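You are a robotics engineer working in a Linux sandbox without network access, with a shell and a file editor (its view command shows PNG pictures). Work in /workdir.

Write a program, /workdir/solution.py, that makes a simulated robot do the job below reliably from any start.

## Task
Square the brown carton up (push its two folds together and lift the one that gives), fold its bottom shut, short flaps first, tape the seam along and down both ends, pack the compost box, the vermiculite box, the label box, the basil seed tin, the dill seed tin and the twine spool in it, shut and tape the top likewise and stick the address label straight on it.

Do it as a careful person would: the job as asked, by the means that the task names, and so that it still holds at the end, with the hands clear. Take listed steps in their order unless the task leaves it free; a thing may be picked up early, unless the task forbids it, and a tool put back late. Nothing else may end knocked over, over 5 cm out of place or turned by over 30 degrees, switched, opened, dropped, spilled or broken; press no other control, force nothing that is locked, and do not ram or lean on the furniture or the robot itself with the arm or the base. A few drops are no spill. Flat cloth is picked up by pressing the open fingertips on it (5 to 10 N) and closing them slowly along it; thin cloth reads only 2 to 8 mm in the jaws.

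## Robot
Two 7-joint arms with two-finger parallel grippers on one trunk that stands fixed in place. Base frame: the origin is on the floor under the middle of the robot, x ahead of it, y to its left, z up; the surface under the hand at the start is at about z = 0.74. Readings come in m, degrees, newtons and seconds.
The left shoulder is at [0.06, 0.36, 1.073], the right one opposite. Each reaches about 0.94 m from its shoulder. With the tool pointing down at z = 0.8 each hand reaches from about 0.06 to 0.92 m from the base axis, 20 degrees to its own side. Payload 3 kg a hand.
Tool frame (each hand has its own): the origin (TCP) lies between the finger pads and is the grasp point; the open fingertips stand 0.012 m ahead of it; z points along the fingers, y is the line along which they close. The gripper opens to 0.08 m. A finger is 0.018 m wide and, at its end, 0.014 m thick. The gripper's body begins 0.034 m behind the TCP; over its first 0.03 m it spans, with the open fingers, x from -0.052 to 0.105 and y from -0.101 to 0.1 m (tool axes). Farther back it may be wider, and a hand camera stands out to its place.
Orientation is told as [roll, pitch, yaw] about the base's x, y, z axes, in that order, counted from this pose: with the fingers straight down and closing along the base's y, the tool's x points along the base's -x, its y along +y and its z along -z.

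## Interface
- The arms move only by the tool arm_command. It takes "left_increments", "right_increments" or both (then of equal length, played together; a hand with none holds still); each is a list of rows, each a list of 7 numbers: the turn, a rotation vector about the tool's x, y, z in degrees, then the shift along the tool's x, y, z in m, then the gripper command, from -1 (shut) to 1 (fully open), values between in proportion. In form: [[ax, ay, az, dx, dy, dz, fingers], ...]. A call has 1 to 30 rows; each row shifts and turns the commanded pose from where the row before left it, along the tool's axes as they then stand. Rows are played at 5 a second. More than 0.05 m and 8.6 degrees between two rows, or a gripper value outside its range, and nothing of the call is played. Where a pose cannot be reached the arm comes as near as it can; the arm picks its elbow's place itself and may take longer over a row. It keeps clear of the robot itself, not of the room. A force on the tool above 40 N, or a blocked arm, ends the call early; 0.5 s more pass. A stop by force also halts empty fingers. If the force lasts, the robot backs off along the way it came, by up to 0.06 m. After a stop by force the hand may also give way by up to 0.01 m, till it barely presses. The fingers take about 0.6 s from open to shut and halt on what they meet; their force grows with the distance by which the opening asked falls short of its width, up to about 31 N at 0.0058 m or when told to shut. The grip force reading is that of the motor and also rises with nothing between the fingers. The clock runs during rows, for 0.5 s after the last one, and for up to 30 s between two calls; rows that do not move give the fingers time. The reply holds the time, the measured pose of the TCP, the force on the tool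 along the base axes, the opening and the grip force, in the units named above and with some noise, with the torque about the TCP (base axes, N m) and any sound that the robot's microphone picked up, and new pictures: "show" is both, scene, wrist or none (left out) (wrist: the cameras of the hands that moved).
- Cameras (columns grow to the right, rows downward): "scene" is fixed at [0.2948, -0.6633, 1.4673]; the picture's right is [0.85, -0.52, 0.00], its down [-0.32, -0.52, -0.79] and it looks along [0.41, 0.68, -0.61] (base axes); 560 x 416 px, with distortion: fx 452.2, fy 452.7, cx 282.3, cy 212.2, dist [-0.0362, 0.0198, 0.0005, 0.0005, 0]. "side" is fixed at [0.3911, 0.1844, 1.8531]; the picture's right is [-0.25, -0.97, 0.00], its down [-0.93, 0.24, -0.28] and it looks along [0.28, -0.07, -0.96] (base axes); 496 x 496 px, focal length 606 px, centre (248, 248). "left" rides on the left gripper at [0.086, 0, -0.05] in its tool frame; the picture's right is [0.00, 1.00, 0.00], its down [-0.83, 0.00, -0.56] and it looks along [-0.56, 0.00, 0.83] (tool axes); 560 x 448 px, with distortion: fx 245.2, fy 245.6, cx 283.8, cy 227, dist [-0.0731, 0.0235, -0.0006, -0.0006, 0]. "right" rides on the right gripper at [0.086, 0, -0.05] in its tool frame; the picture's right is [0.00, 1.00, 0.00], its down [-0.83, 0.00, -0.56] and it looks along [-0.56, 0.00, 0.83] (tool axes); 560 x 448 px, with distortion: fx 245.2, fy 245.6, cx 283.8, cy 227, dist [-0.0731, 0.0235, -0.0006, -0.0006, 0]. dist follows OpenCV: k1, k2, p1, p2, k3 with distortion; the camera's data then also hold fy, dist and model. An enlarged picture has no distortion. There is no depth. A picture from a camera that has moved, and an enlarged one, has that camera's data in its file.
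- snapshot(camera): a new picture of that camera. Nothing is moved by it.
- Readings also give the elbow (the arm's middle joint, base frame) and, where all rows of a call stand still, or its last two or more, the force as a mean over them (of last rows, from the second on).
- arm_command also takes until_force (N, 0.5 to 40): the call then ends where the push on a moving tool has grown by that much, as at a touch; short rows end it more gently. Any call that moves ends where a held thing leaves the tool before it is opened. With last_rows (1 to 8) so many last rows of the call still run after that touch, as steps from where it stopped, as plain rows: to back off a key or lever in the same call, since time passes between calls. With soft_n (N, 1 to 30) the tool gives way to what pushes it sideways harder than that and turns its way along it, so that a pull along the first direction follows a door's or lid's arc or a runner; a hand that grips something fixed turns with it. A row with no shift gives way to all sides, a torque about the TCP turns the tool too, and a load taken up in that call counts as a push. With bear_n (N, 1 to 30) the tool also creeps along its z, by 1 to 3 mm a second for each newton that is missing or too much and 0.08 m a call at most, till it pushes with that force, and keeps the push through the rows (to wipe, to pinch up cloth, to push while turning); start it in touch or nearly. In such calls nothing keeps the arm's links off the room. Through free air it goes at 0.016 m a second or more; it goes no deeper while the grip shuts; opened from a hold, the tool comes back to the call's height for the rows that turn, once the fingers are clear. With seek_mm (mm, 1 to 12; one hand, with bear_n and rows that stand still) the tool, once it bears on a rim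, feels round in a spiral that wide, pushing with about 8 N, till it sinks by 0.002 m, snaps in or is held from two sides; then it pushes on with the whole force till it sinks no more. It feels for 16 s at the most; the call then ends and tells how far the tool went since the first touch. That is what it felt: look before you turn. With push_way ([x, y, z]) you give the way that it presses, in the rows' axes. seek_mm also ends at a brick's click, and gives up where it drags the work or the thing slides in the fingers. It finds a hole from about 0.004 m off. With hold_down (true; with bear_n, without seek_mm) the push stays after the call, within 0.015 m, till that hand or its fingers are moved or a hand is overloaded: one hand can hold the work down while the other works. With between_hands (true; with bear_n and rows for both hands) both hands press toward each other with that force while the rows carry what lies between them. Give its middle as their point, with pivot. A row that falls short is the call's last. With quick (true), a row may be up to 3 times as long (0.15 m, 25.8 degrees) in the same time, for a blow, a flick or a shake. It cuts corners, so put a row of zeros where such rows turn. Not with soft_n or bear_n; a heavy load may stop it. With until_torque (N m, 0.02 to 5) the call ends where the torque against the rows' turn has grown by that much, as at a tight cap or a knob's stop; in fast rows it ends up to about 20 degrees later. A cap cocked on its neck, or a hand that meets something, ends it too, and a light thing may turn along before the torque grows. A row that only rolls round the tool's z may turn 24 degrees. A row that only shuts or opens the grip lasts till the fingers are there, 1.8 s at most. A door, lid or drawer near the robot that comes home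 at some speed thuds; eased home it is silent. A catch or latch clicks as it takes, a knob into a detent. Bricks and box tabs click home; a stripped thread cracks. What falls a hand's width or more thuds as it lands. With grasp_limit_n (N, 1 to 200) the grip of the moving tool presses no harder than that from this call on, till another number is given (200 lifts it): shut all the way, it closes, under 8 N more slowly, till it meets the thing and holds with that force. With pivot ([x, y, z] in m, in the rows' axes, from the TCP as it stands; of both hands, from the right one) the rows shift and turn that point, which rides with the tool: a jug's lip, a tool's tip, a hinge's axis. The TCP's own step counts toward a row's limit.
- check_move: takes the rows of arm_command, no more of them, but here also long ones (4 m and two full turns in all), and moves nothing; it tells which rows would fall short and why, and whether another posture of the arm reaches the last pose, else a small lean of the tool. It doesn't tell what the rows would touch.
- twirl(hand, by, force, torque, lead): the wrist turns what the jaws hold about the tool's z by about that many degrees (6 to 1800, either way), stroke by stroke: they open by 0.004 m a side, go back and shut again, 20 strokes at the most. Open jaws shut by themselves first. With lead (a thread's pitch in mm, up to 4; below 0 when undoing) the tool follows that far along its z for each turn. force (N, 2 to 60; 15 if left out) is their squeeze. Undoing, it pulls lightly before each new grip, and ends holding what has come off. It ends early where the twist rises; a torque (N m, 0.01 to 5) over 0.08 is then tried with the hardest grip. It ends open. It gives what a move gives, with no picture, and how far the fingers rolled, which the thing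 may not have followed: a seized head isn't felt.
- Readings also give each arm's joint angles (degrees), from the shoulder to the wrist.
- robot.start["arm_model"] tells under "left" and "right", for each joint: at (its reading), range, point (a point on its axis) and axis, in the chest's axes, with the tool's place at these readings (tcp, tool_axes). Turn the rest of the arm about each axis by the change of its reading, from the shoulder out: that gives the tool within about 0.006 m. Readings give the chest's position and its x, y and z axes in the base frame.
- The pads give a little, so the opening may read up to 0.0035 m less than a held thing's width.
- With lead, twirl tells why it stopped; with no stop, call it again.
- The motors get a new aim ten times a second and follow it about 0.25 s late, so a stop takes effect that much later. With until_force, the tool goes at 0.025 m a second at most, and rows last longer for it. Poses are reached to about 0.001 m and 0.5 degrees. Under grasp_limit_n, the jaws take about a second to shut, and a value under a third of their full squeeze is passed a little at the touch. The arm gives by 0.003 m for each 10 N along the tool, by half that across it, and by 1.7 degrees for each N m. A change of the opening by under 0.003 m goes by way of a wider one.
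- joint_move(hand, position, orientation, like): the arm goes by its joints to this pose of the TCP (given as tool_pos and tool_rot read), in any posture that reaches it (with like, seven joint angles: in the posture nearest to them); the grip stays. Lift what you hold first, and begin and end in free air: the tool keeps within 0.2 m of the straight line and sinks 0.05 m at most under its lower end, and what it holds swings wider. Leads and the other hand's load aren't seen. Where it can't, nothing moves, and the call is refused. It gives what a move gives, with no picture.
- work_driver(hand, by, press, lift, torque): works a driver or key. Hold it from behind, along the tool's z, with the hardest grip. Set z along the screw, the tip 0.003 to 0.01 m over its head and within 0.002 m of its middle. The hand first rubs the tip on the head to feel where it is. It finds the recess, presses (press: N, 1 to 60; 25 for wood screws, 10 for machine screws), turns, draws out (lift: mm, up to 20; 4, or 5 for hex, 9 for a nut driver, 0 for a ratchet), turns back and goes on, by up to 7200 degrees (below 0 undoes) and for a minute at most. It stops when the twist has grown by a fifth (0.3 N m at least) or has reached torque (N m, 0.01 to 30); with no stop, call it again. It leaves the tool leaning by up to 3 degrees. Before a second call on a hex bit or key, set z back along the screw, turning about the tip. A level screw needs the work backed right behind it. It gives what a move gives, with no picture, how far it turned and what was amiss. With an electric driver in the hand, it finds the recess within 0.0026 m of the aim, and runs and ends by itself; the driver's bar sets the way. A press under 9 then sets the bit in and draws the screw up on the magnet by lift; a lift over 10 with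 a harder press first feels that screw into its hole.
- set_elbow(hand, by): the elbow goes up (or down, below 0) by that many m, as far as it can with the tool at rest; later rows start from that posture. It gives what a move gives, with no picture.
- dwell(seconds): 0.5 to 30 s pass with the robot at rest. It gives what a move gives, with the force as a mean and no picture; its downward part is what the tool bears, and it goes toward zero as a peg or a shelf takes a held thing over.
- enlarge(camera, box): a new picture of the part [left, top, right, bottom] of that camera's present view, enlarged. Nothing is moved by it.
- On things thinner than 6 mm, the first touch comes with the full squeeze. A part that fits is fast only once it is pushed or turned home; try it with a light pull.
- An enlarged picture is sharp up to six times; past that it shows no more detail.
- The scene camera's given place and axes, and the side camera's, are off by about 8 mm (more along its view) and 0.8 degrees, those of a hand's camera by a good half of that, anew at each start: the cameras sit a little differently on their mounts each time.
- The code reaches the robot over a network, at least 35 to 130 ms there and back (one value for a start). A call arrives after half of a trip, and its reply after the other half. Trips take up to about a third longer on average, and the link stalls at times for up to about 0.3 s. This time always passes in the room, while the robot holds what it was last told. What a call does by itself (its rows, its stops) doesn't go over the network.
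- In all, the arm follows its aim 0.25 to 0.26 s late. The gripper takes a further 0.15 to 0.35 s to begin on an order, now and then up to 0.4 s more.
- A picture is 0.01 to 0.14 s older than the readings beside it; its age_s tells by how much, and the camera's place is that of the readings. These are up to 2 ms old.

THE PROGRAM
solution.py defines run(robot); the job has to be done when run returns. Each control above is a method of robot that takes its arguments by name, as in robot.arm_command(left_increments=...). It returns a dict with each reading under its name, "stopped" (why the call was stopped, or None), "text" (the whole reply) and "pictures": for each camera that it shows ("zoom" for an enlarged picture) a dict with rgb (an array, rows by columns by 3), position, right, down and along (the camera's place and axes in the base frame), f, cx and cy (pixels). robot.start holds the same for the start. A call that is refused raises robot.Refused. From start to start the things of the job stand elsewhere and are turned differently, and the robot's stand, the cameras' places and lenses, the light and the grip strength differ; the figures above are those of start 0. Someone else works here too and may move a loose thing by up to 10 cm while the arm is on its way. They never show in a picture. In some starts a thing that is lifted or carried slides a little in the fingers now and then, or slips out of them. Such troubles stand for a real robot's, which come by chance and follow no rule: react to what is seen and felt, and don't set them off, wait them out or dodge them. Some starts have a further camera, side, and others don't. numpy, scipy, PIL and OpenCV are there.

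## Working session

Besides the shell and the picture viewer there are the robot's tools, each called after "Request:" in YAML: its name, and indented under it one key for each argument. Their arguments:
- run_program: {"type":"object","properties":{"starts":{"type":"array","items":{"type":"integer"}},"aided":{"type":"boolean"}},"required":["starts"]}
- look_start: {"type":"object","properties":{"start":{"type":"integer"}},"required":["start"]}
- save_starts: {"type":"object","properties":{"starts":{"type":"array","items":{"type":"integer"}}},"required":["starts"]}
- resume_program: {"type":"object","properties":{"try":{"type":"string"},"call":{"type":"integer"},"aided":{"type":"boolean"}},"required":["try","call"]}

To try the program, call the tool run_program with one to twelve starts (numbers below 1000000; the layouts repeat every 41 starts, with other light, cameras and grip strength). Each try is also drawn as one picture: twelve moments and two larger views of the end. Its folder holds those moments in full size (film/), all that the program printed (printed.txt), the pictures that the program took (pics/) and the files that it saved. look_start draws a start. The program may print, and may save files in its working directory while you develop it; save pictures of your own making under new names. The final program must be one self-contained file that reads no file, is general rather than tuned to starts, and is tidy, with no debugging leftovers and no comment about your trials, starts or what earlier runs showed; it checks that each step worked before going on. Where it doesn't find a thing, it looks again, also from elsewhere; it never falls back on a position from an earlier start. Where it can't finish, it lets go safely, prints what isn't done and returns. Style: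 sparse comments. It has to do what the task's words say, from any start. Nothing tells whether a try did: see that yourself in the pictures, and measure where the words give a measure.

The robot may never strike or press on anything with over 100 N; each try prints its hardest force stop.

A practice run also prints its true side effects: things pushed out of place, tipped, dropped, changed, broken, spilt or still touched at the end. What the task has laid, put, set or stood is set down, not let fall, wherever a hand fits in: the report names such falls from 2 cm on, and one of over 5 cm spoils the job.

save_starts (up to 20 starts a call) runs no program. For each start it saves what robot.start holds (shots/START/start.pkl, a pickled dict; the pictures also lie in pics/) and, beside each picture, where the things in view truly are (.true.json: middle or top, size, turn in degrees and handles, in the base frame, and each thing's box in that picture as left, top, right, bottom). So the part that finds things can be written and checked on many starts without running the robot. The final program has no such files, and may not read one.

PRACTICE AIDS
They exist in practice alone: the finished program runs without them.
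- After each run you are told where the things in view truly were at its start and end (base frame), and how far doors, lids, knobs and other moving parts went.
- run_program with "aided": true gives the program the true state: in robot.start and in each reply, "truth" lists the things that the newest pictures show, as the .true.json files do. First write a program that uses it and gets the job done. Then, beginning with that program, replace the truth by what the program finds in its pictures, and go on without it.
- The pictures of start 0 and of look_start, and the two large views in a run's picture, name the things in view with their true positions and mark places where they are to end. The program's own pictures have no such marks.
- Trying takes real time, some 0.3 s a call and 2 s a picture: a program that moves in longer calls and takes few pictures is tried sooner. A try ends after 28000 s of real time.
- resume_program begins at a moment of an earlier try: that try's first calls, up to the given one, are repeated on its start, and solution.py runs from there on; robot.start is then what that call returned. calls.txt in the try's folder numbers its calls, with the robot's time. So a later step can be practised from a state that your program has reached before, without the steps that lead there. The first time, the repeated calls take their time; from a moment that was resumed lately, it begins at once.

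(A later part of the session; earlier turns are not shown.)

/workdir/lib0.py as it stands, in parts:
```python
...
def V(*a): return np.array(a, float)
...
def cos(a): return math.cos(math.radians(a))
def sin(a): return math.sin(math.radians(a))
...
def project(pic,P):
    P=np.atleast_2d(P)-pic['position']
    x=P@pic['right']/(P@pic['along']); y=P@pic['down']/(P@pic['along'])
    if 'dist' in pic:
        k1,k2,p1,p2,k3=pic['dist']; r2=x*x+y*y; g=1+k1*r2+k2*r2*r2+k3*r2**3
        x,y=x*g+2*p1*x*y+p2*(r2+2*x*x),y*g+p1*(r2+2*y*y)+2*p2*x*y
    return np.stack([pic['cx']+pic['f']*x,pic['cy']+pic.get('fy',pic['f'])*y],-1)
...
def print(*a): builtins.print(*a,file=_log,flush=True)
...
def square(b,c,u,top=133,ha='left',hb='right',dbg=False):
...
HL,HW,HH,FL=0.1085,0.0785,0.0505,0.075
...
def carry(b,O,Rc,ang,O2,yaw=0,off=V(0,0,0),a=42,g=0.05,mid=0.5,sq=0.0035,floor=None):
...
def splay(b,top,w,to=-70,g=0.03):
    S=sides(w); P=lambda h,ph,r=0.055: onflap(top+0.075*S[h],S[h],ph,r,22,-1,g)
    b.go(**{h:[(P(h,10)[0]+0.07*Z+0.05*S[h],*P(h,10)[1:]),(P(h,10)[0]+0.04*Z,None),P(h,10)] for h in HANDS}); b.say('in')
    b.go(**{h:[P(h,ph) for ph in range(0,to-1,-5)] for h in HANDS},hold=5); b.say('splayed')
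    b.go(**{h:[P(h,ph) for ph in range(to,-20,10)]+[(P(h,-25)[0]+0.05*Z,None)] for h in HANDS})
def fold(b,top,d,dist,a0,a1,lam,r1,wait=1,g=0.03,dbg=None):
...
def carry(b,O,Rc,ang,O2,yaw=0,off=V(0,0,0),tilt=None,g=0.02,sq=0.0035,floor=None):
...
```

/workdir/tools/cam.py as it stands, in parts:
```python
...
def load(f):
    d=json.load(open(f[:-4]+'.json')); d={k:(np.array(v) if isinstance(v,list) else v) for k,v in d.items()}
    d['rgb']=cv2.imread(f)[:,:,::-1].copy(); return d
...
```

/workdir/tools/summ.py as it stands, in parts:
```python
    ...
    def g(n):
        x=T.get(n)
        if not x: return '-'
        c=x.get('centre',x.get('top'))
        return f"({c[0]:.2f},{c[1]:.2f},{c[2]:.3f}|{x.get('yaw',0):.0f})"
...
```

```bash
cd /workdir && cat tools/cam.py tools/summ.py tools/mont.py tmp/lay.py; python3 -c "
import pickle,numpy as np
d=pickle.load(open('runs/042_start9/survey.pkl','rb'))
print(len(d)); print(d[1].keys()); print({k:(v if k!='rgb' else v.shape) for k,v in d[1]['pictures']['left'].items()})
for t in d[1]['truth']: print(t)
"; python3 -c "import cv2,scipy,numpy;print(cv2.__version__,scipy.__version__,numpy.__version__)"; python3 --version
```

```text
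import json,sys,numpy as np,cv2
sys.path.insert(0,'/workdir')
from lib0 import *
def load(f):
    d=json.load(open(f[:-4]+'.json')); d={k:(np.array(v) if isinstance(v,list) else v) for k,v in d.items()}
    d['rgb']=cv2.imread(f)[:,:,::-1].copy(); return d
from builtins import print
import json,pickle,glob,os,numpy as np
def truth(s):
    T={}
    for f in glob.glob(f'/workdir/shots/{s}/pics/*.true.json'):
        d=json.load(open(f))
        for k,v in d.items():
            if isinstance(v,list):
                for x in v: T[x['name']]=x
    return T
if __name__=='__main__':
  names=set()
  for s in range(41):
    if not os.path.exists(f'shots/{s}'): continue
    T=truth(s); names|=set(T)
    st=pickle.load(open(f'shots/{s}/start.pkl','rb'))
    def g(n):
        x=T.get(n)
        if not x: return '-'
        c=x.get('centre',x.get('top'))
        return f"({c[0]:.2f},{c[1]:.2f},{c[2]:.3f}|{x.get('yaw',0):.0f})"
    print(s,'S' if 'side' in st['pictures'] else ' ','C',g('brown carton'),'bw',g('brown carton back wall'),'lab',g('address label'),'comp',g('compost box'),'lf',g('leaflet'),'gun',g('tape gun'), len(T))
  print(names)
import sys
from PIL import Image, ImageDraw
# mont.py out cols [scale] files...
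out=sys.argv[1]; cols=int(sys.argv[2]); a=sys.argv[3:]
sc=1
try: sc=float(a[0]); a=a[1:]
except ValueError: pass
ims=[Image.open(f).convert('RGB') for f in a]
ims=[m.resize((int(m.width*sc),int(m.height*sc)),Image.LANCZOS) for m in ims]
W=max(m.width for m in ims);H=max(m.height for m in ims)
o=Image.new('RGB',(W*cols,H*((len(ims)+cols-1)//cols)))
for i,m in enumerate(ims):
    ImageDraw.Draw(m).text((2,2),a[i].split('/')[-1][:-4] if len(set(x.split('/')[1] for x in a))==1 else a[i].split('/')[1]+' '+a[i].split('/')[-1][:-4],fill=(255,0,255))
    o.paste(m,((i%cols)*W,(i//cols)*H))
o.save(out)
import sys; sys.path.insert(0,'/workdir/tools')
from summ import truth
import numpy as np, cv2
def draw(ss,fn):
    S=600; im=np.full((int(1.4*S),int(1.1*S),3),255,np.uint8)
    px=lambda p:(int(p[0]*S),int((0.7-p[1])*S))
    for k in range(0,12):
        cv2.line(im,px((k/10,-.7)),px((k/10,.7)),(225,225,225)); cv2.putText(im,str(k/10),px((k/10,-.69)),0,.35,(0,0,0))
    for k in range(-7,8):
        cv2.line(im,px((0,k/10)),px((1.1,k/10)),(225,225,225)); cv2.putText(im,str(k/10),px((0,k/10)),0,.35,(0,0,0))
    for s in ss:
        T=truth(s)
        for n,x in T.items():
            if 'size' not in x or 'centre' not in x: continue
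            c=np.array(x['centre'][:2]); a=np.radians(x['yaw']); u=np.array([np.cos(a),np.sin(a)]); v=np.array([-u[1],u[0]]); L,W=x['size'][:2]
            col=(0,140,0)
            if n=='brown carton': c=c+0.075*u; L,W=.36,.25; col=(120,200,240)
            if 'gun' in n: col=(0,0,255)
            if 'address' in n: col=(200,0,0)
            if 'leaflet' in n: col=(130,130,130)
            cv2.polylines(im,[np.array([px(c+i*L/2*u+j*W/2*v) for i,j in((1,1),(1,-1),(-1,-1),(-1,1))])],True,col,1)
    return im
fl=(1,19,31,33)
cv2.imwrite('tmp/a.png',np.hstack([draw([s for s in range(41) if s not in fl],''),draw(fl,'')]))
6
dict_keys(['stopped', 'text', 't', 'left_tool_pos', 'left_tool_rot', 'left_contact_force', 'left_ft_torque', 'left_finger_gap', 'left_gripper_force', 'left_joint angles', 'left_elbow', 'right_tool_pos', 'right_tool_rot', 'right_contact_force', 'right_ft_torque', 'right_finger_gap', 'right_gripper_force', 'right_joint angles', 'right_elbow', "left joints allow a turn about the tool's z of", "right joints allow a turn about the tool's z of", 'chest position', 'chest axes', 'truth', 'pictures'])
{'position': array([0.3617, 0.2486, 1.171 ]), 'right': array([3.9e-03, 1.0e+00, 6.0e-04]), 'down': array([ 0.8562, -0.0037,  0.5167]), 'along': array([ 0.5167, -0.0015, -0.8562]), 'f': 245.2, 'cx': 283.8, 'cy': 227.0, 'fy': 245.6, 'dist': array([-0.0731,  0.0235, -0.0006, -0.0006,  0.    ]), 'model': 'radial', 'age_s': 0.1, 'rgb': (448, 560, 3)}
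{'name': 'brown carton', 'centre': [0.655, 0.029, 0.742], 'size': [0.21, 0.101, 0.004], 'yaw': 163.0, 'tilt': 0, 'foot_top_z': [0.74, 0.743]}
{'name': 'compost box', 'centre': [0.48, 0.283, 0.76], 'size': [0.078, 0.052, 0.04], 'yaw': -25.0, 'tilt': 0, 'foot_top_z': [0.74, 0.78]}
{'name': 'brown carton inside', 'top': [0.668, 0.071, 0.818], 'size': [0.198, 0.138], 'yaw': 163.0}
{'name': 'vermiculite box', 'centre': [0.562, 0.397, 0.758], 'size': [0.07, 0.045, 0.036], 'yaw': 34.0, 'tilt': 0, 'foot_top_z': [0.74, 0.776]}
{'name': 'label box', 'centre': [0.741, 0.434, 0.75], 'size': [0.098, 0.028, 0.02], 'yaw': -97.0, 'tilt': 0, 'foot_top_z': [0.74, 0.76]}
{'name': 'basil seed tin', 'centre': [0.672, 0.252, 0.752], 'size': [0.045, 0.045, 0.025], 'yaw': 76.0, 'tilt': 0, 'foot_top_z': [0.74, 0.765]}
{'name': 'dill seed tin', 'centre': [0.527, 0.51, 0.752], 'size': [0.045, 0.045, 0.025], 'yaw': 123.0, 'tilt': 0, 'foot_top_z': [0.74, 0.765]}
{'name': 'twine spool', 'centre': [0.589, 0.299, 0.76], 'size': [0.042, 0.042, 0.04], 'yaw': -178.0, 'tilt': 0, 'foot_top_z': [0.74, 0.78]}
{'name': 'address label', 'centre': [0.809, -0.262, 0.815], 'size': [0.076, 0.114, 0.0], 'yaw': -63.0, 'tilt': 0, 'foot_top_z': [0.814, 0.816]}
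{'name': 'red tape gun', 'centre': [0.525, -0.295, 0.769], 'size': [0.307, 0.125, 0.058], 'yaw': -83.0, 'tilt': 0, 'foot_top_z': [0.74, 0.798], 'handles': [[0.497, -0.205, 0.769]]}
{'name': 'brown carton right bottom flap', 'centre': [0.507, 0.161, 0.744], 'handles': [[0.538, 0.183, 0.744]], 'moves': 'turns', 'axis': [0.96, -0.29, -0.03], 'pivot': [0.496, 0.125, 0.744], 'now': -0.0, 'shut_open': [90.0, 0.0]}
{'name': 'brown carton back bottom flap', 'centre': [0.537, 0.157, 0.751], 'handles': [[0.512, 0.195, 0.751]], 'moves': 'turns', 'axis': [-0.96, 0.29, 0.0], 'pivot': [0.526, 0.12, 0.751], 'now': 0.0, 'shut_open': [90.0, 0.0]}
{'name': 'brown carton right wall', 'centre': [0.482, 0.08, 0.744], 'moves': 'turns', 'axis': [0.29, 0.96, 0.0], 'pivot': [0.554, 0.059, 0.743], 'now': 2.0, 'shut_open': [90.0, 0.0]}
{'name': 'brown carton back wall', 'centre': [0.511, 0.071, 0.751], 'moves': 'turns', 'axis': [0.29, 0.96, 0.0], 'pivot': [0.411, 0.101, 0.749], 'now': 178.0, 'shut_open': [90.0, 0.0]}
{'name': 'brown carton back top flap', 'centre': [0.486, -0.014, 0.751], 'handles': [[0.477, -0.042, 0.751]], 'moves': 'turns', 'axis': [0.96, -0.29, 0.0], 'pivot': [0.497, 0.023, 0.751], 'now': 0.0, 'shut_open': [90.0, 0.0]}
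{'name': 'brown carton right top flap', 'centre': [0.458, -0.001, 0.744], 'handles': [[0.45, -0.03, 0.744]], 'moves': 'turns', 'axis': [-0.96, 0.29, 0.03], 'pivot': [0.469, 0.035, 0.744], 'now': -0.0, 'shut_open': [90.0, 0.0]}
4.12.0 1.16.1 2.3.5
Python 3.13.15
```

```bash
cd /workdir && cat > tools/sv.py <<'E'
import pickle,numpy as np,cv2,sys
def load(s,run='042'):
    d=pickle.load(open(f'/workdir/runs/{run}_start{s}/survey.pkl','rb'))
    pics=[];T={}
    for k,r in enumerate(d):
        for h in('left','right'):
            if h in r['pictures']:
                p=dict(r['pictures'][h]); p['cam']=h; p['k']=k; pics.append(p)
        for x in r.get('truth') or []: T[x['name']]=x
    return d,pics,T
def sheet(ims,cols,fn):
    H,W=ims[0].shape[:2]; rows=(len(ims)+cols-1)//cols
    o=np.zeros((rows*H,cols*W,3),np.uint8)
    for i,m in enumerate(ims): o[i//cols*H:i//cols*H+H,i%cols*W:i%cols*W+W]=m
    cv2.imwrite(fn,o[:,:,::-1])
if __name__=='__main__':
    d,pics,T=load(int(sys.argv[1]))
    sheet([p['rgb'][:380] for p in pics],3,'/workdir/tmp/a.png')
E
python3 tools/sv.py 3
```

```text
(no output)
```

View /workdir/tmp/a.png

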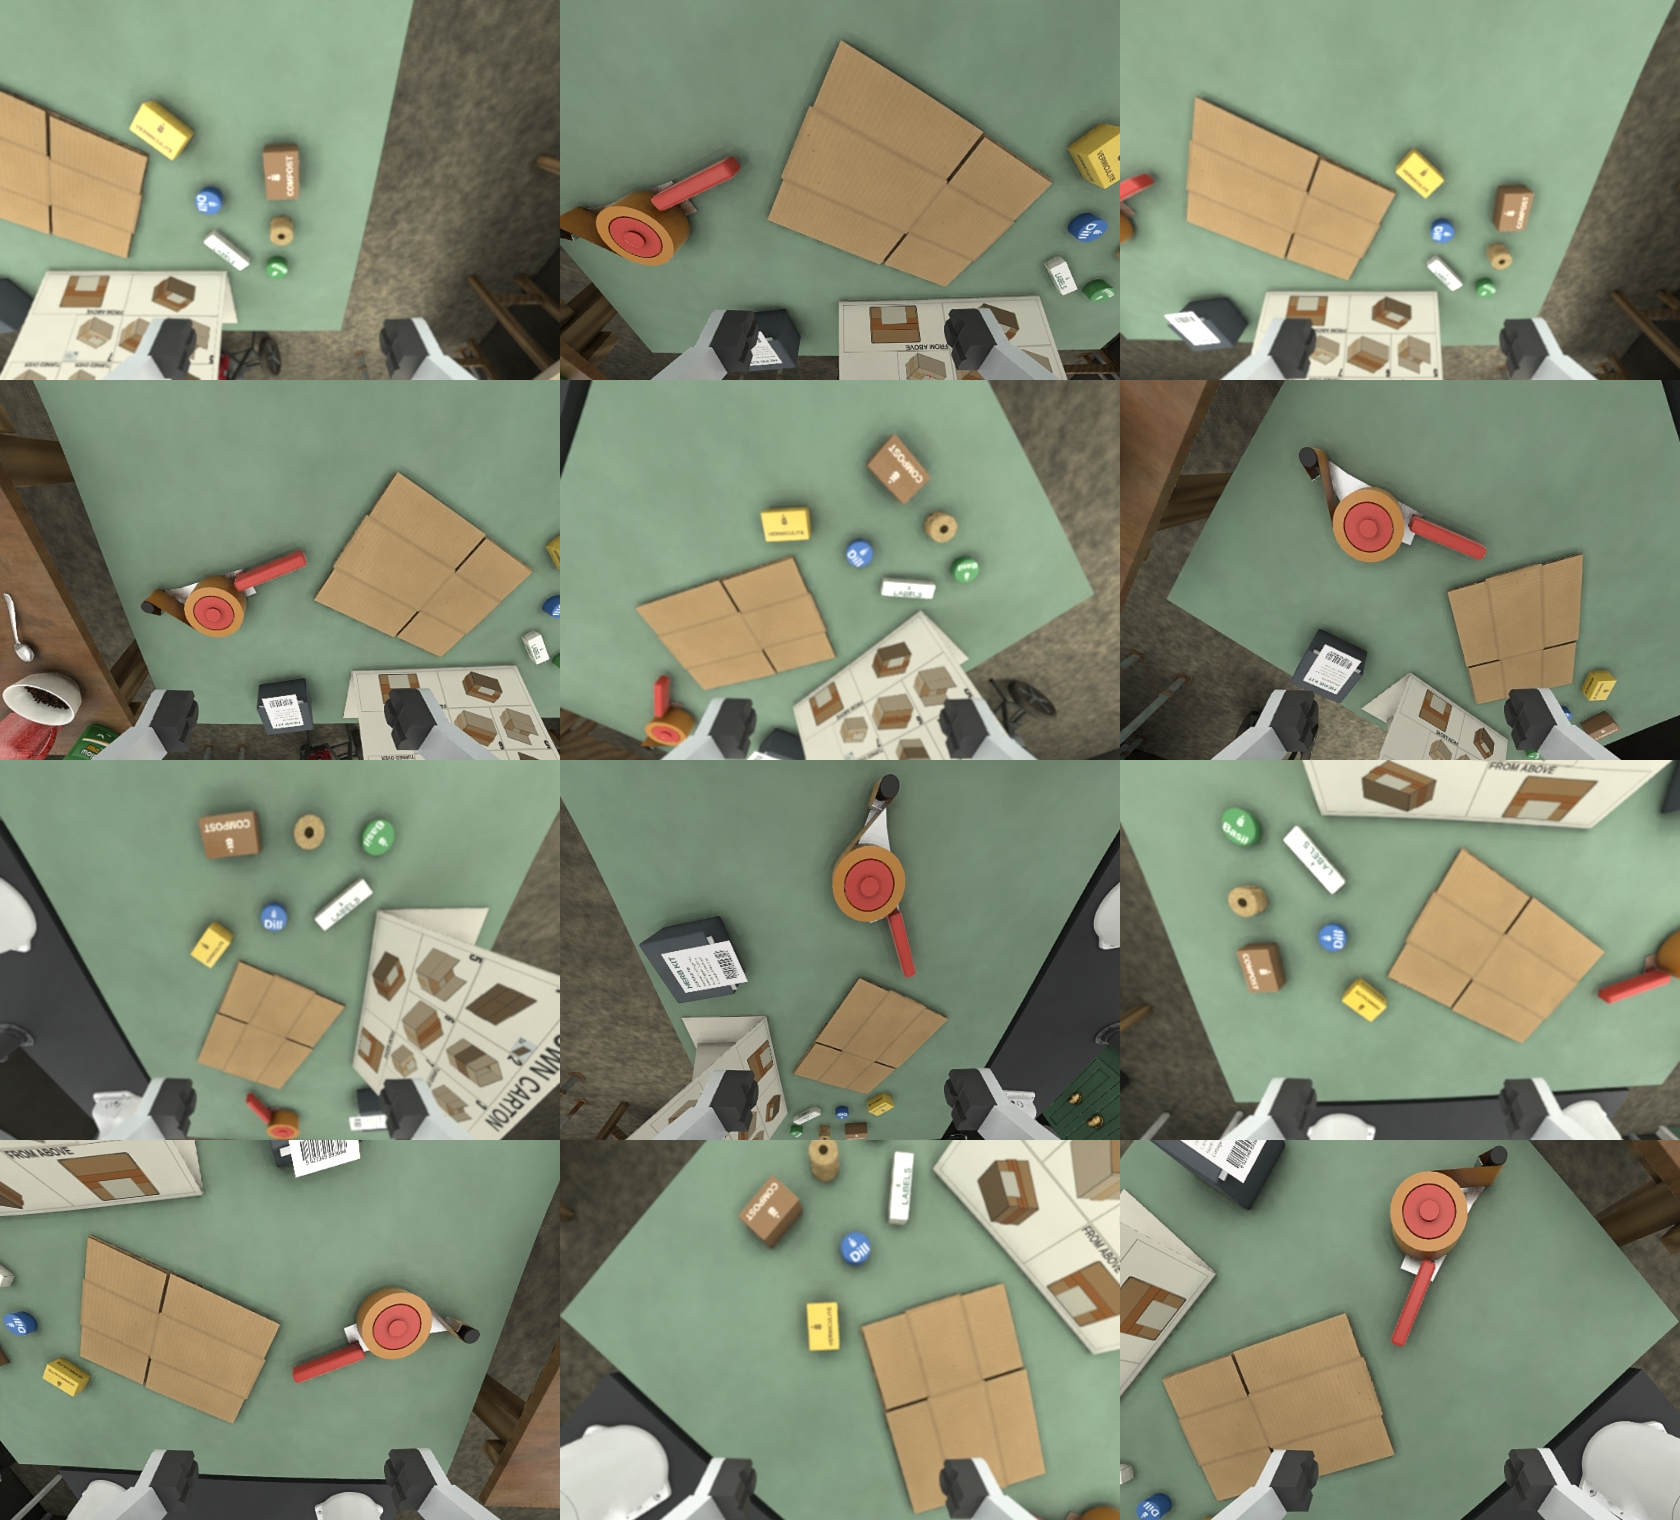

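```bash
cd /workdir && cat > tmp/col.py <<'E'
import sys; sys.path.insert(0,'/workdir/tools'); sys.path.insert(0,'/workdir')
from sv import *
from lib0 import project,V,Z,cos,sin
np.set_printoptions(precision=2,suppress=True,linewidth=160)
from collections import defaultdict
acc=defaultdict(list)
def samp(p,P):
    uv=project(p,P); ok=(uv[:,0]>2)&(uv[:,0]<557)&(uv[:,1]>2)&(uv[:,1]<290)&((P-p['position'])@p['along']>.1)
    uv=uv[ok].round().astype(int); return p['rgb'][uv[:,1],uv[:,0]].astype(float)
def F(c):
    l=np.log(c+4); return np.stack([l[...,0]-l[...,1],l[...,2]-l[...,1],l[...,1]],-1)
for s in range(1,13):
    d,pics,T=load(s)
    G=np.array([[x,y,.74] for x in np.arange(.25,.9,.01) for y in np.arange(-.5,.5,.01)])
    for h in('left','right'):
        tb=[np.median(samp(p,G),0) for p in pics if p['cam']==h]
        ref=F(np.median(tb,0)); print(s,h,np.median(tb,0),np.std(tb,0),ref, [t[1] for t in tb])
        for p in pics:
            if p['cam']!=h: continue
            for n,x in T.items():
                if 'size' not in x or 'centre' not in x: continue
                c=V(*x['centre']); u=V(cos(x['yaw']),sin(x['yaw']),0); v=np.cross(Z,u); L,W,H=x['size']; c[2]+=H/2
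                if n=='brown carton': c[2]=.752
                if 'gun' in n: c=V(*x['handles'][0]); c[2]=.786; L,W=.06,.01
                P=np.array([c+i*L*u+j*W*v for i in np.linspace(-.3,.3,7) for j in np.linspace(-.3,.3,7)])
                q=samp(p,P)
                if len(q)==49: acc[n].append(np.median(F(q),0)-ref)
    print('   ',{n:x['size'] for n,x in T.items() if 'size' in x} if s<3 else '')
for n,a in acc.items(): print(n,len(a),*[np.percentile(a,q,axis=0) for q in(5,50,95)])
E
python3 tmp/col.py
```

```text
1 left [147. 156. 126.] [14.55 11.48  8.04] [-0.06 -0.21  5.08] [np.float64(148.0), np.float64(155.0), np.float64(157.0), np.float64(168.0), np.float64(146.0), np.float64(179.0)]
1 right [150.5 175.5 146.5] [5.09 6.39 7.55] [-0.15 -0.18  5.19] [np.float64(168.0), np.float64(169.0), np.float64(183.0), np.float64(181.0), np.float64(170.0), np.float64(181.0)]
    {'brown carton': [0.21, 0.101, 0.004], 'compost box': [0.078, 0.052, 0.04], 'brown carton inside': [0.198, 0.138], 'vermiculite box': [0.07, 0.045, 0.036], 'label box': [0.098, 0.028, 0.02], 'basil seed tin': [0.045, 0.045, 0.025], 'dill seed tin': [0.045, 0.045, 0.025], 'twine spool': [0.042, 0.042, 0.04], 'address label': [0.076, 0.114, 0.0], 'leaflet': [0.42, 0.193, 0.265], 'label feeder': [0.12, 0.118, 0.075], 'red tape gun': [0.307, 0.125, 0.058]}
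2 left [133.  149.  122.5] [4.71 5.37 5.74] [-0.11 -0.19  5.03] [np.float64(149.0), np.float64(149.0), np.float64(147.0), np.float64(149.0), np.float64(163.0), np.float64(153.0)]
2 right [127.5 147.  121.5] [7.99 9.74 8.26] [-0.14 -0.18  5.02] [np.float64(145.0), np.float64(125.0), np.float64(152.0), np.float64(143.0), np.float64(149.0), np.float64(155.0)]
    {'compost box': [0.078, 0.052, 0.04], 'brown carton inside': [0.198, 0.138], 'vermiculite box': [0.07, 0.045, 0.036], 'label box': [0.098, 0.028, 0.02], 'basil seed tin': [0.045, 0.045, 0.025], 'dill seed tin': [0.045, 0.045, 0.025], 'twine spool': [0.042, 0.042, 0.04], 'address label': [0.076, 0.114, 0.0], 'red tape gun': [0.307, 0.125, 0.058], 'label feeder': [0.12, 0.118, 0.075], 'brown carton': [0.21, 0.101, 0.004]}
3 left [145.5 165.5 134.5] [7.39 7.53 5.19] [-0.13 -0.2   5.13] [np.float64(174.0), np.float64(172.0), np.float64(162.0), np.float64(152.0), np.float64(169.0), np.float64(161.0)]
3 right [123.5 140.5 116. ] [6.09 6.42 5.53] [-0.13 -0.19  4.97] [np.float64(135.0), np.float64(149.0), np.float64(137.0), np.float64(131.0), np.float64(146.0), np.float64(144.0)]
    
4 left [134. 151. 126.] [5.87 6.82 5.87] [-0.12 -0.18  5.04] [np.float64(148.0), np.float64(151.0), np.float64(153.0), np.float64(151.0), np.float64(138.0), np.float64(161.0)]
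4 right [142.5 161.  132.5] [ 9.92 10.76  9.19] [-0.12 -0.19  5.11] [np.float64(164.0), np.float64(155.0), np.float64(161.0), np.float64(166.0), np.float64(134.0), np.float64(161.0)]
    
5 left [146.5 159.5 131.5] [7.67 8.06 7.02] [-0.08 -0.19  5.1 ] [np.float64(159.0), np.float64(162.0), np.float64(152.0), np.float64(161.0), np.float64(160.0), np.float64(139.0)]
5 right [142.5 152.5 124.5] [4.72 7.09 7.84] [-0.07 -0.2   5.05] [np.float64(140.0), np.float64(152.0), np.float64(159.0), np.float64(153.0), np.float64(149.0), np.float64(162.0)]
    
6 left [144.5 149.5 113. ] [6.65 5.21 6.57] [-0.03 -0.27  5.03] [np.float64(145.0), np.float64(155.0), np.float64(145.0), np.float64(154.0), np.float64(156.0), np.float64(144.0)]
6 right [123.5 136.5 107. ] [7.14 7.32 5.51] [-0.1  -0.24  4.95] [np.float64(145.0), np.float64(129.0), np.float64(140.0), np.float64(133.0), np.float64(130.0), np.float64(148.0)]
    
7 left [127.5 147.5 120.5] [3.98 4.61 2.54] [-0.14 -0.2   5.02] [np.float64(152.0), np.float64(150.0), np.float64(144.0), np.float64(138.0), np.float64(146.0), np.float64(149.0)]
7 right [132.5 154.5 128.5] [4.5  3.13 3.3 ] [-0.15 -0.18  5.07] [np.float64(149.0), np.float64(151.0), np.float64(153.0), np.float64(156.0), np.float64(158.0), np.float64(156.0)]
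    
8 left [132.5 155.5 127.5] [6.57 7.89 7.18] [-0.16 -0.19  5.07] [np.float64(155.0), np.float64(156.0), np.float64(150.0), np.float64(173.0), np.float64(165.0), np.float64(153.0)]
8 right [117.  133.5 106. ] [2.48 2.94 3.79] [-0.13 -0.22  4.92] [np.float64(138.0), np.float64(132.0), np.float64(133.0), np.float64(140.0), np.float64(133.0), np.float64(134.0)]
    
9 left [135.  151.  123.5] [7.46 7.93 9.75] [-0.11 -0.2   5.04] [np.float64(131.0), np.float64(150.0), np.float64(154.0), np.float64(145.0), np.float64(153.0), np.float64(152.0)]
9 right [150.5 155.  126.5] [7.82 8.99 8.11] [-0.03 -0.2   5.07] [np.float64(156.0), np.float64(147.0), np.float64(166.0), np.float64(153.0), np.float64(154.0), np.float64(174.0)]
    
10 left [110.5 126.5 100. ] [4.16 4.82 4.11] [-0.13 -0.23  4.87] [np.float64(119.0), np.float64(126.0), np.float64(127.0), np.float64(122.0), np.float64(133.0), np.float64(131.0)]
10 right [138. 151. 118.] [4.37 4.3  3.14] [-0.09 -0.24  5.04] [np.float64(154.0), np.float64(147.0), np.float64(148.0), np.float64(155.0), np.float64(146.0), np.float64(157.0)]
    
11 left [117.  135.  109.5] [8.22 8.12 6.32] [-0.14 -0.2   4.93] [np.float64(135.0), np.float64(138.0), np.float64(139.0), np.float64(115.0), np.float64(135.0), np.float64(130.0)]
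11 right [136. 134. 103.] [ 8.03 11.59 11.47] [ 0.01 -0.25  4.93] [np.float64(119.0), np.float64(129.0), np.float64(123.0), np.float64(139.0), np.float64(141.0), np.float64(153.0)]
    
12 left [126.  147.5 119.5] [4.69 5.27 4.27] [-0.15 -0.2   5.02] [np.float64(136.0), np.float64(148.0), np.float64(147.0), np.float64(153.0), np.float64(147.0), np.float64(150.0)]
12 right [130.5 144.5 117. ] [6.8  7.56 6.53] [-0.1 -0.2  5. ] [np.float64(140.0), np.float64(144.0), np.float64(155.0), np.float64(145.0), np.float64(142.0), np.float64(161.0)]
    
brown carton 98 [ 0.19 -0.17 -0.1 ] [ 0.31 -0.15 -0.02] [ 0.33 -0.11  0.04]
vermiculite box 87 [ 0.13 -0.54  0.22] [ 0.23 -0.46  0.35] [ 0.27 -0.23  0.43]
label box 68 [0.02 0.13 0.34] [0.12 0.16 0.46] [0.15 0.2  0.56]
basil seed tin 76 [-0.35 -0.24 -0.03] [-0.23 -0.15  0.08] [-0.07  0.01  0.23]
address label 27 [0.02 0.17 0.38] [0.1  0.2  0.48] [0.15 0.22 0.55]
label feeder 19 [0.01 0.17 0.39] [0.1  0.21 0.46] [0.14 0.22 0.54]
red tape gun 80 [ 0.7   0.07 -0.66] [ 0.89  0.1  -0.47] [ 1.02  0.13 -0.22]
dill seed tin 77 [-0.2   0.36 -0.22] [-0.1   0.46 -0.07] [-0.01  0.56  0.14]
compost box 83 [ 0.28 -0.13 -0.25] [ 0.33 -0.09 -0.15] [ 0.37 -0.01  0.02]
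twine spool 70 [ 0.22 -0.17 -0.07] [ 0.26 -0.15  0.04] [ 0.28 -0.12  0.11]
teaspoon 1 [ 0.36 -0.14 -0.36] [ 0.36 -0.14 -0.36] [ 0.36 -0.14 -0.36]
```

```bash
cd /workdir && mkdir -p src && cat > src/a_geom.py <<'E'
"""Squares, folds, tapes, packs and labels the brown carton."""
import math

import cv2
import numpy as np
from scipy.ndimage import map_coordinates
from scipy.optimize import least_squares
from scipy.spatial.transform import Rotation

X, Y, Z = np.eye(3)
HANDS = ('left', 'right')
SIDE = {'left': 1, 'right': -1}
OTHER = {'left': 'right', 'right': 'left'}
TABLE = 0.74


class Failed(Exception):
    pass


def vec(*a):
    return np.array(a, float)


def unit(v):
    v = np.asarray(v, float)
    return v / (np.linalg.norm(v, axis=-1, keepdims=True) + 1e-12)


def dist(a, b=0):
    return float(np.linalg.norm(np.asarray(a) - b))


def cos(a):
    return math.cos(math.radians(a))


def sin(a):
    return math.sin(math.radians(a))


def heading(a):
    return vec(cos(a), sin(a), 0)


def bearing(v):
    return math.degrees(math.atan2(v[1], v[0]))


def wrap(a, period=360):
    return (a + period / 2) % period - period / 2


def level(p, z):
    return vec(p[0], p[1], z)


def turn(axis, a):
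    return Rotation.from_rotvec(unit(axis) * math.radians(a)).as_matrix()


def angle_about(a, b, axis):
    return np.degrees(np.arctan2((np.cross(a, b) * axis).sum(-1), (a * b).sum(-1)))


def frame(z, x):
    z = unit(z)
    x = unit(x - z * (x @ z))
    return np.column_stack([x, np.cross(z, x), z])
E
cat > tmp/m.py <<'E'
import sys; sys.path.insert(0,'/workdir/tools'); sys.path.insert(0,'/workdir')
from sv import *
from lib0 import project
out=[]
for s,k in((1,4),(11,5),(9,7),(6,8),(10,6),(3,7)):
    d,pics,T=load(s); p=pics[k]
    l=np.log(cv2.GaussianBlur(p['rgb'].astype(np.float32),(0,0),.7)+6); t=np.dstack([l[...,0]-l[...,1],l[...,2]-l[...,1],l[...,1]])
    G=np.array([[x,y,.74] for x in np.arange(.25,.9,.01) for y in np.arange(-.55,.55,.01)])
    uv=project(p,G); ok=(uv[:,0]>2)&(uv[:,0]<557)&(uv[:,1]>2)&(uv[:,1]<290)&((G-p['position'])@p['along']>.1); uv=uv[ok].round().astype(int); q=t[uv[:,1],uv[:,0]]
    ref=np.median(q[q[:,0]<np.percentile(q[:,0],30)],0)
    for i in range(4): ref=np.median(q[np.hypot(*(q-ref)[:,:2].T)<.06],0)
    t=t-ref; print(s,ref)
    out+=[p['rgb'],np.clip(np.dstack([128+t[...,0]*800,128+t[...,2]*200,128+t[...,1]*800]),0,255).astype(np.uint8),np.dstack([np.clip(np.hypot(t[...,0],t[...,1])*1500,0,255).astype(np.uint8)]*3)]
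sheet([cv2.resize(m[:380],None,fx=.7,fy=.7,interpolation=cv2.INTER_AREA) for m in out],3,'tmp/a.png')
E
python3 tmp/m.py
```

```text
1 [-0.20088148 -0.14094257  5.0789433 ]
11 [-0.11373377 -0.2137456   4.9091988 ]
9 [-0.09254265 -0.1704247   5.0815496 ]
6 [-0.05462074 -0.2394886   5.106081  ]
10 [-0.1441381  -0.20795918  4.856786  ]
3 [-0.15646839 -0.17121935  4.928881  ]
```

View /workdir/tmp/a.png

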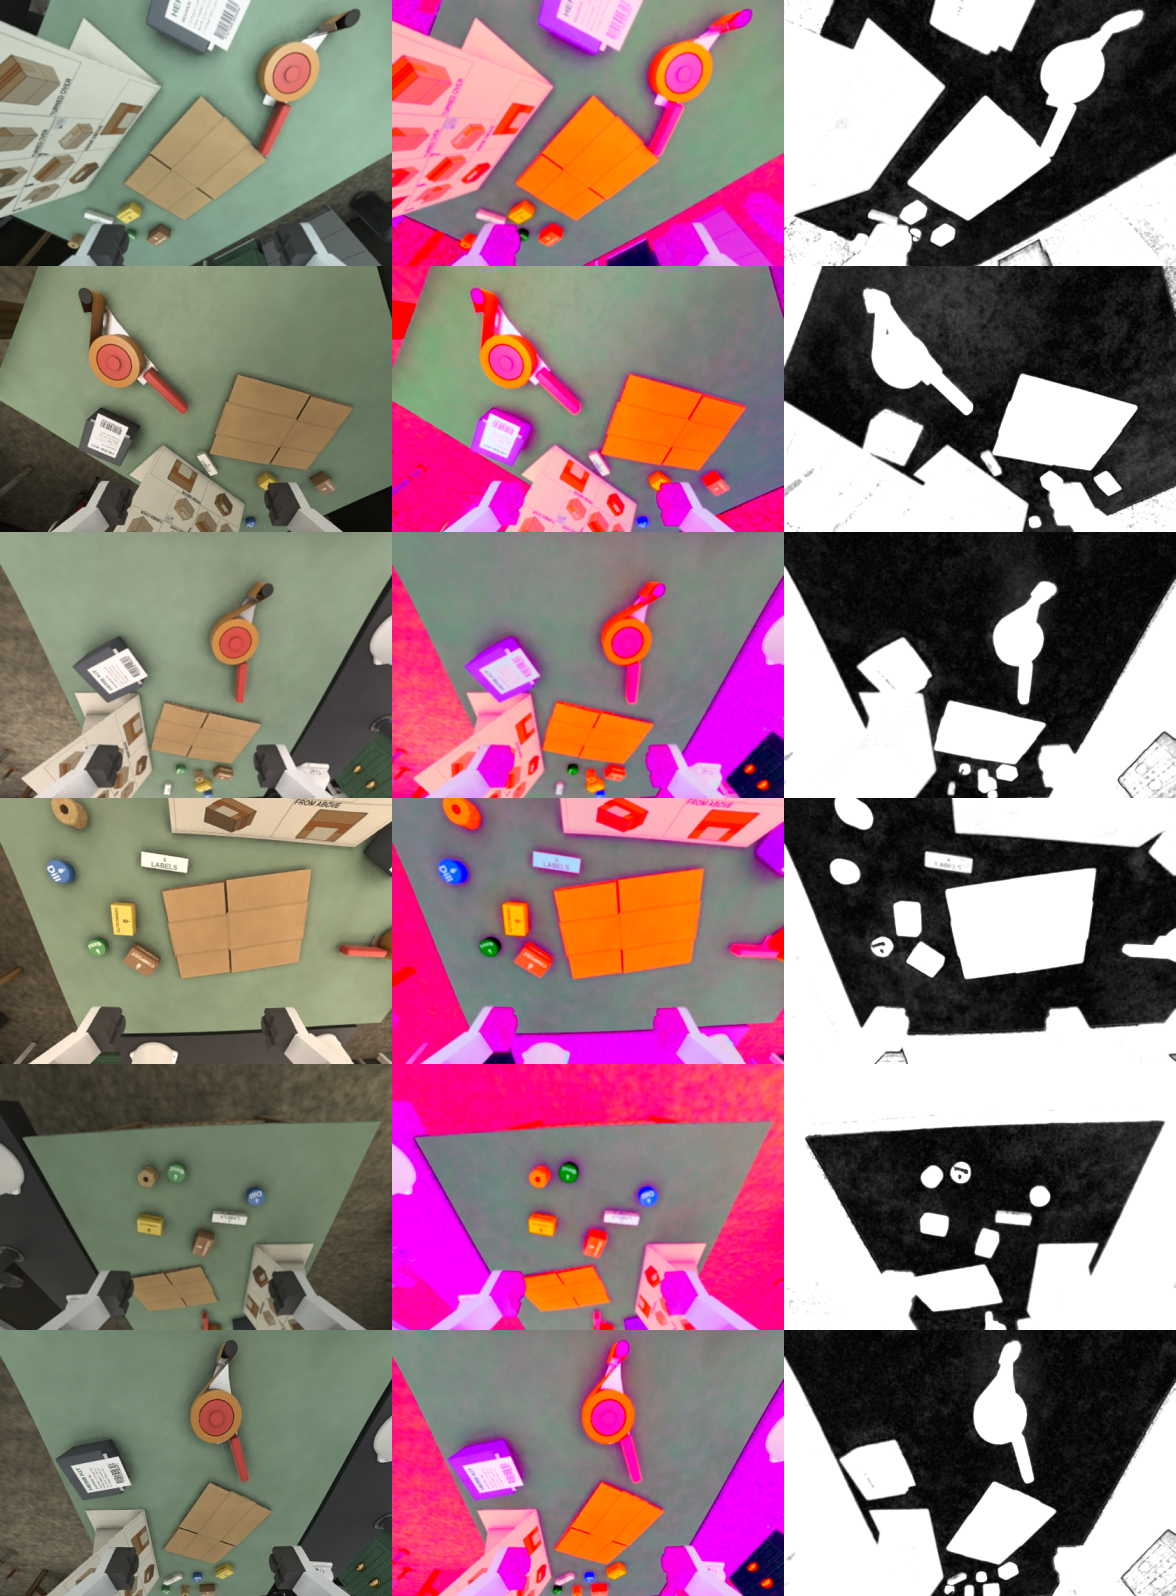

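```bash
cd /workdir && cat > tmp/zone.py <<'E'
import sys; sys.path.insert(0,'/workdir/tools'); sys.path.insert(0,'/workdir')
from lib0 import *
import lib0
from builtins import print
from summ import truth
def hand(g):
    P=[]
    for s in(1,-1):
        for x in(-.009,.009): P+=[(x,s*g/2,.012),(x,s*(g/2+.014),.012),(x,s*(g/2+.026),-.022)]
        for y in(.0,.035,.07,.102):
            P+=[(x,s*y,-.034) for x in(-.02,.02)]+[(x,s*y,z) for x in(-.03,.03) for z in(-.07,-.105)]
        P+=[(-.052,s*.018,-.042),(-.052,s*.018,-.078),(.097,s*.013,-.048),(.109,s*.013,-.067),(.075,s*.013,-.04),(.05,s*.013,-.05)]
    return np.array(P)
class Fake:
    def __init__(s): s.P=[]; s.cmd={h:(V(0,0,2),np.eye(3)) for h in HANDS}; s.g={h:.08 for h in HANDS}; s.r=s; s.last={}
    def go(s,left=None,right=None,**k):
        for h,w in(('left',left),('right',right)):
            for x in w or []:
                p=s.cmd[h][0] if x[0] is None else x[0]; R=s.cmd[h][1] if x[1] is None else x[1]; s.cmd[h]=(p,R)
                if len(x)>2: s.g[h]=(x[2]+1)*.04
                s.P.append(p+hand(s.g[h])@R.T)
    def say(s,*a): pass
    def dwell(s,**k): pass
    def pos(s,h): return s.cmd[h][0]
    def ori(s,h): return s.cmd[h][1]
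lib0.steer=lambda *a:None; lib0.ft=lambda *a:None
C=[]
b=Fake(); square(b,V(0,0,.74),X); C.append(np.vstack(b.P))
b=Fake(); u=V(cos(-55),sin(-55),0); w=np.cross(Z,u); F=np.array([u,w,Z])
Rc=np.column_stack([u,w,Z]); carry(b,V(0,0,.74+HW),Rc,-90,V(0,0,.866),off=V(0,-.015,.053),tilt={'left':(.3,70),'right':(.3,45)}); C.append(np.vstack(b.P)@F.T)
b=Fake(); Rc=np.column_stack([u,-Z,np.cross(u,-Z)]); tilt={'left':(.5,70),'right':(.6,45)}
Rc=carry(b,V(0,0,.866),Rc,90,V(0,0,.74+HW),off=V(0,-.025,.053),tilt=tilt); carry(b,V(0,0,.74+HW),Rc,90,V(0,0,.7945),off=V(0,.015,.053),tilt=tilt,floor=.0545); C.append(np.vstack(b.P)@F.T)
b=Fake(); splay(b,V(0,0,.8455),w,to=-135); fold(b,V(0,0,.8455),w,.075,-82,97,35,.04); C.append(np.vstack(b.P)@F.T)
import matplotlib; matplotlib.use('Agg'); import matplotlib.pyplot as plt
f,ax=plt.subplots(2,2,figsize=(13,9))
for a,P,t in zip(ax.flat,C,('square','up','over','splay')):
    P=P[P[:,2]<.82]; P=P[np.argsort(-P[:,2])]; m=a.scatter(P[:,0],P[:,1],c=P[:,2],vmin=.74,vmax=.82,cmap='jet'); a.set_aspect('equal'); a.grid(); a.set_title(t)
plt.colorbar(m); plt.savefig('tmp/a.png',dpi=80)
E
python3 tmp/zone.py; python3 tools/summ.py | cut -c1-200 | head -41
```

```text
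0 S C (0.63,0.00,0.742|-86) bw (0.64,-0.15,0.751|0) lab (0.89,-0.32,0.815|-108) comp (0.64,0.19,0.760|109) lf - gun - 16
1 S C (0.69,0.10,0.742|92) bw (0.69,0.25,0.751|0) lab (0.46,0.45,0.815|110) comp (0.80,-0.12,0.760|89) lf (0.39,0.08,0.873|92) gun - 16
2 S C - bw (0.34,0.09,0.751|0) lab (0.78,-0.30,0.815|-78) comp (0.66,0.23,0.760|57) lf - gun - 16
3 S C (0.60,0.09,0.742|-117) bw (0.53,-0.05,0.751|0) lab (0.86,-0.26,0.815|-79) comp (0.56,0.45,0.760|-177) lf - gun - 16
4 S C - bw (0.33,-0.01,0.751|0) lab (0.90,-0.30,0.815|-115) comp (0.80,0.35,0.760|49) lf - gun - 16
5 S C (0.61,0.09,0.742|-123) bw (0.53,-0.03,0.751|0) lab (0.85,-0.28,0.815|-107) comp (0.55,0.30,0.760|68) lf - gun - 16
6 S C (0.56,0.17,0.742|-80) bw (0.59,0.02,0.751|0) lab (0.77,-0.25,0.815|-115) comp (0.49,0.35,0.760|52) lf - gun - 16
7 S C (0.61,0.08,0.742|-98) bw (0.59,-0.07,0.751|0) lab (0.77,-0.36,0.815|-75) comp (0.47,0.30,0.760|108) lf - gun - 16
8 S C (0.62,0.04,0.742|-98) bw (0.59,-0.11,0.751|0) lab (0.83,-0.33,0.815|-116) comp (0.51,0.22,0.760|117) lf - gun - 16
9 S C (0.66,0.03,0.742|163) bw (0.51,0.07,0.751|0) lab (0.81,-0.26,0.815|-63) comp (0.48,0.28,0.760|-25) lf - gun - 16
10 S C (0.55,-0.18,0.742|-164) bw (0.41,-0.22,0.751|0) lab (0.81,-0.49,0.815|-65) comp (0.63,0.09,0.760|70) lf - gun - 16
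11 S C (0.48,0.02,0.742|-58) bw (0.56,-0.11,0.751|0) lab (0.84,-0.39,0.815|-75) comp (0.52,0.27,0.760|-88) lf - gun - 16
12 S C (0.58,-0.07,0.742|-165) bw (0.44,-0.11,0.751|0) lab (0.91,-0.45,0.815|-61) comp (0.57,0.17,0.760|90) lf - gun - 16
13 S C (0.53,0.03,0.742|165) bw - lab (0.77,-0.34,0.815|-91) comp (0.52,0.38,0.760|-53) lf (0.86,-0.04,0.873|-96) gun - 16
14 S C (0.56,0.08,0.742|-85) bw (0.57,-0.07,0.751|0) lab (0.78,-0.37,0.815|-76) comp (0.60,0.27,0.760|31) lf - gun - 16
15 S C (0.65,0.06,0.742|-103) bw (0.62,-0.09,0.751|0) lab (0.77,-0.25,0.815|-73) comp (0.45,0.40,0.760|-8) lf - gun - 16
16 S C (0.59,0.01,0.742|-93) bw (0.58,-0.14,0.751|0) lab (0.79,-0.39,0.815|-66) comp (0.48,0.19,0.760|153) lf - gun - 16
17 S C (0.55,-0.07,0.742|-90) bw (0.55,-0.22,0.751|0) lab (0.74,-0.39,0.815|-83) comp (0.53,0.10,0.760|82) lf - gun - 16
18 S C - bw (0.38,0.01,0.751|0) lab (0.74,-0.34,0.815|-108) comp (0.67,0.16,0.760|-28) lf - gun - 16
19 S C (0.74,0.06,0.742|88) bw (0.75,0.20,0.751|0) lab (0.38,0.39,0.815|88) comp (0.62,-0.15,0.760|82) lf (0.39,0.06,0.873|100) gun - 16
20 S C - bw (0.47,-0.24,0.751|0) lab (0.86,-0.46,0.815|-107) comp (0.64,0.25,0.760|130) lf - gun - 16
21 S C (0.54,-0.02,0.742|-96) bw (0.53,-0.17,0.751|0) lab (0.75,-0.38,0.815|-117) comp (0.58,0.24,0.760|-170) lf (0.86,-0.07,0.873|-101) gun - 16
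22 S C (0.64,0.01,0.742|-99) bw (0.62,-0.14,0.751|0) lab (0.88,-0.34,0.815|-83) comp (0.48,0.37,0.760|17) lf (0.90,0.00,0.873|-99) gun - 16
23 S C (0.51,-0.08,0.742|-109) bw (0.46,-0.22,0.751|0) lab (0.74,-0.53,0.815|-58) comp (0.49,0.23,0.760|-38) lf - gun - 16
24 S C (0.58,-0.08,0.742|-95) bw (0.57,-0.23,0.751|0) lab (0.82,-0.44,0.815|-93) comp (0.60,0.19,0.760|54) lf - gun - 16
25 S C (0.55,-0.03,0.742|-113) bw (0.49,-0.17,0.751|0) lab (0.83,-0.36,0.815|-91) comp (0.47,0.20,0.760|-2) lf - gun - 16
26 S C (0.62,-0.11,0.742|-156) bw (0.48,-0.17,0.751|0) lab (0.88,-0.38,0.815|-108) comp (0.52,0.21,0.760|-65) lf - gun - 16
27 S C (0.66,-0.02,0.742|-116) bw (0.60,-0.16,0.751|0) lab (0.84,-0.34,0.815|-106) comp (0.63,0.28,0.760|-82) lf - gun - 16
28 S C (0.56,-0.05,0.742|-121) bw (0.48,-0.18,0.751|0) lab (0.73,-0.39,0.815|-104) comp (0.67,0.27,0.760|115) lf (0.88,-0.09,0.873|-91) gun - 16
29 S C - bw (0.50,-0.18,0.751|0) lab (0.76,-0.48,0.815|-103) comp (0.47,0.10,0.760|-153) lf - gun - 16
30 S C (0.61,-0.07,0.742|-89) bw (0.62,-0.22,0.751|0) lab (0.84,-0.43,0.815|-75) comp (0.65,0.24,0.760|97) lf - gun - 16
31 S C (0.71,0.05,0.742|88) bw (0.72,0.20,0.751|0) lab (0.55,0.41,0.815|71) comp (0.82,-0.16,0.760|104) lf (0.46,0.09,0.873|90) gun - 16
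32 S C (0.59,0.03,0.742|-85) bw (0.60,-0.12,0.751|0) lab (0.79,-0.28,0.815|-96) comp (0.58,0.27,0.760|38) lf - gun - 16
33 S C (0.59,0.01,0.742|1) bw - lab (0.43,0.40,0.815|76) comp (0.78,-0.22,0.760|76) lf (0.36,0.08,0.873|90) gun - 16
34 S C (0.63,0.01,0.742|-111) bw (0.58,-0.13,0.751|0) lab (0.78,-0.42,0.815|-100) comp (0.72,0.19,0.760|-5) lf - gun - 16
35 S C (0.50,0.10,0.742|-159) bw (0.36,0.04,0.751|0) lab (0.78,-0.27,0.815|-72) comp (0.61,0.49,0.760|6) lf - gun - 16
36 S C (0.58,0.01,0.742|-91) bw (0.58,-0.14,0.751|0) lab (0.81,-0.30,0.815|-99) comp (0.58,0.27,0.760|117) lf - gun - 16
37 S C (0.58,-0.06,0.742|-69) bw (0.64,-0.20,0.751|0) lab (0.78,-0.45,0.815|-98) comp (0.59,0.13,0.760|178) lf - gun - 16
38 S C (0.61,-0.12,0.742|-95) bw (0.60,-0.26,0.751|0) lab (0.82,-0.43,0.815|-90) comp (0.72,0.33,0.760|110) lf - gun - 16
39 S C (0.65,0.01,0.742|-102) bw (0.61,-0.14,0.751|0) lab (0.85,-0.37,0.815|-67) comp (0.63,0.38,0.760|44) lf - gun - 16
40 S C - bw (0.57,-0.06,0.751|0) lab (0.86,-0.36,0.815|-100) comp (0.44,0.27,0.760|-131) lf - gun - 16Traceback (most recent call last):
  File "/workdir/tmp/zone.py", line 34, in <module>
    import matplotlib; matplotlib.use('Agg'); import matplotlib.pyplot as plt
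    ^^^^^^^^^^^^^^^^^
ModuleNotFoundError: No module named 'matplotlib'
```

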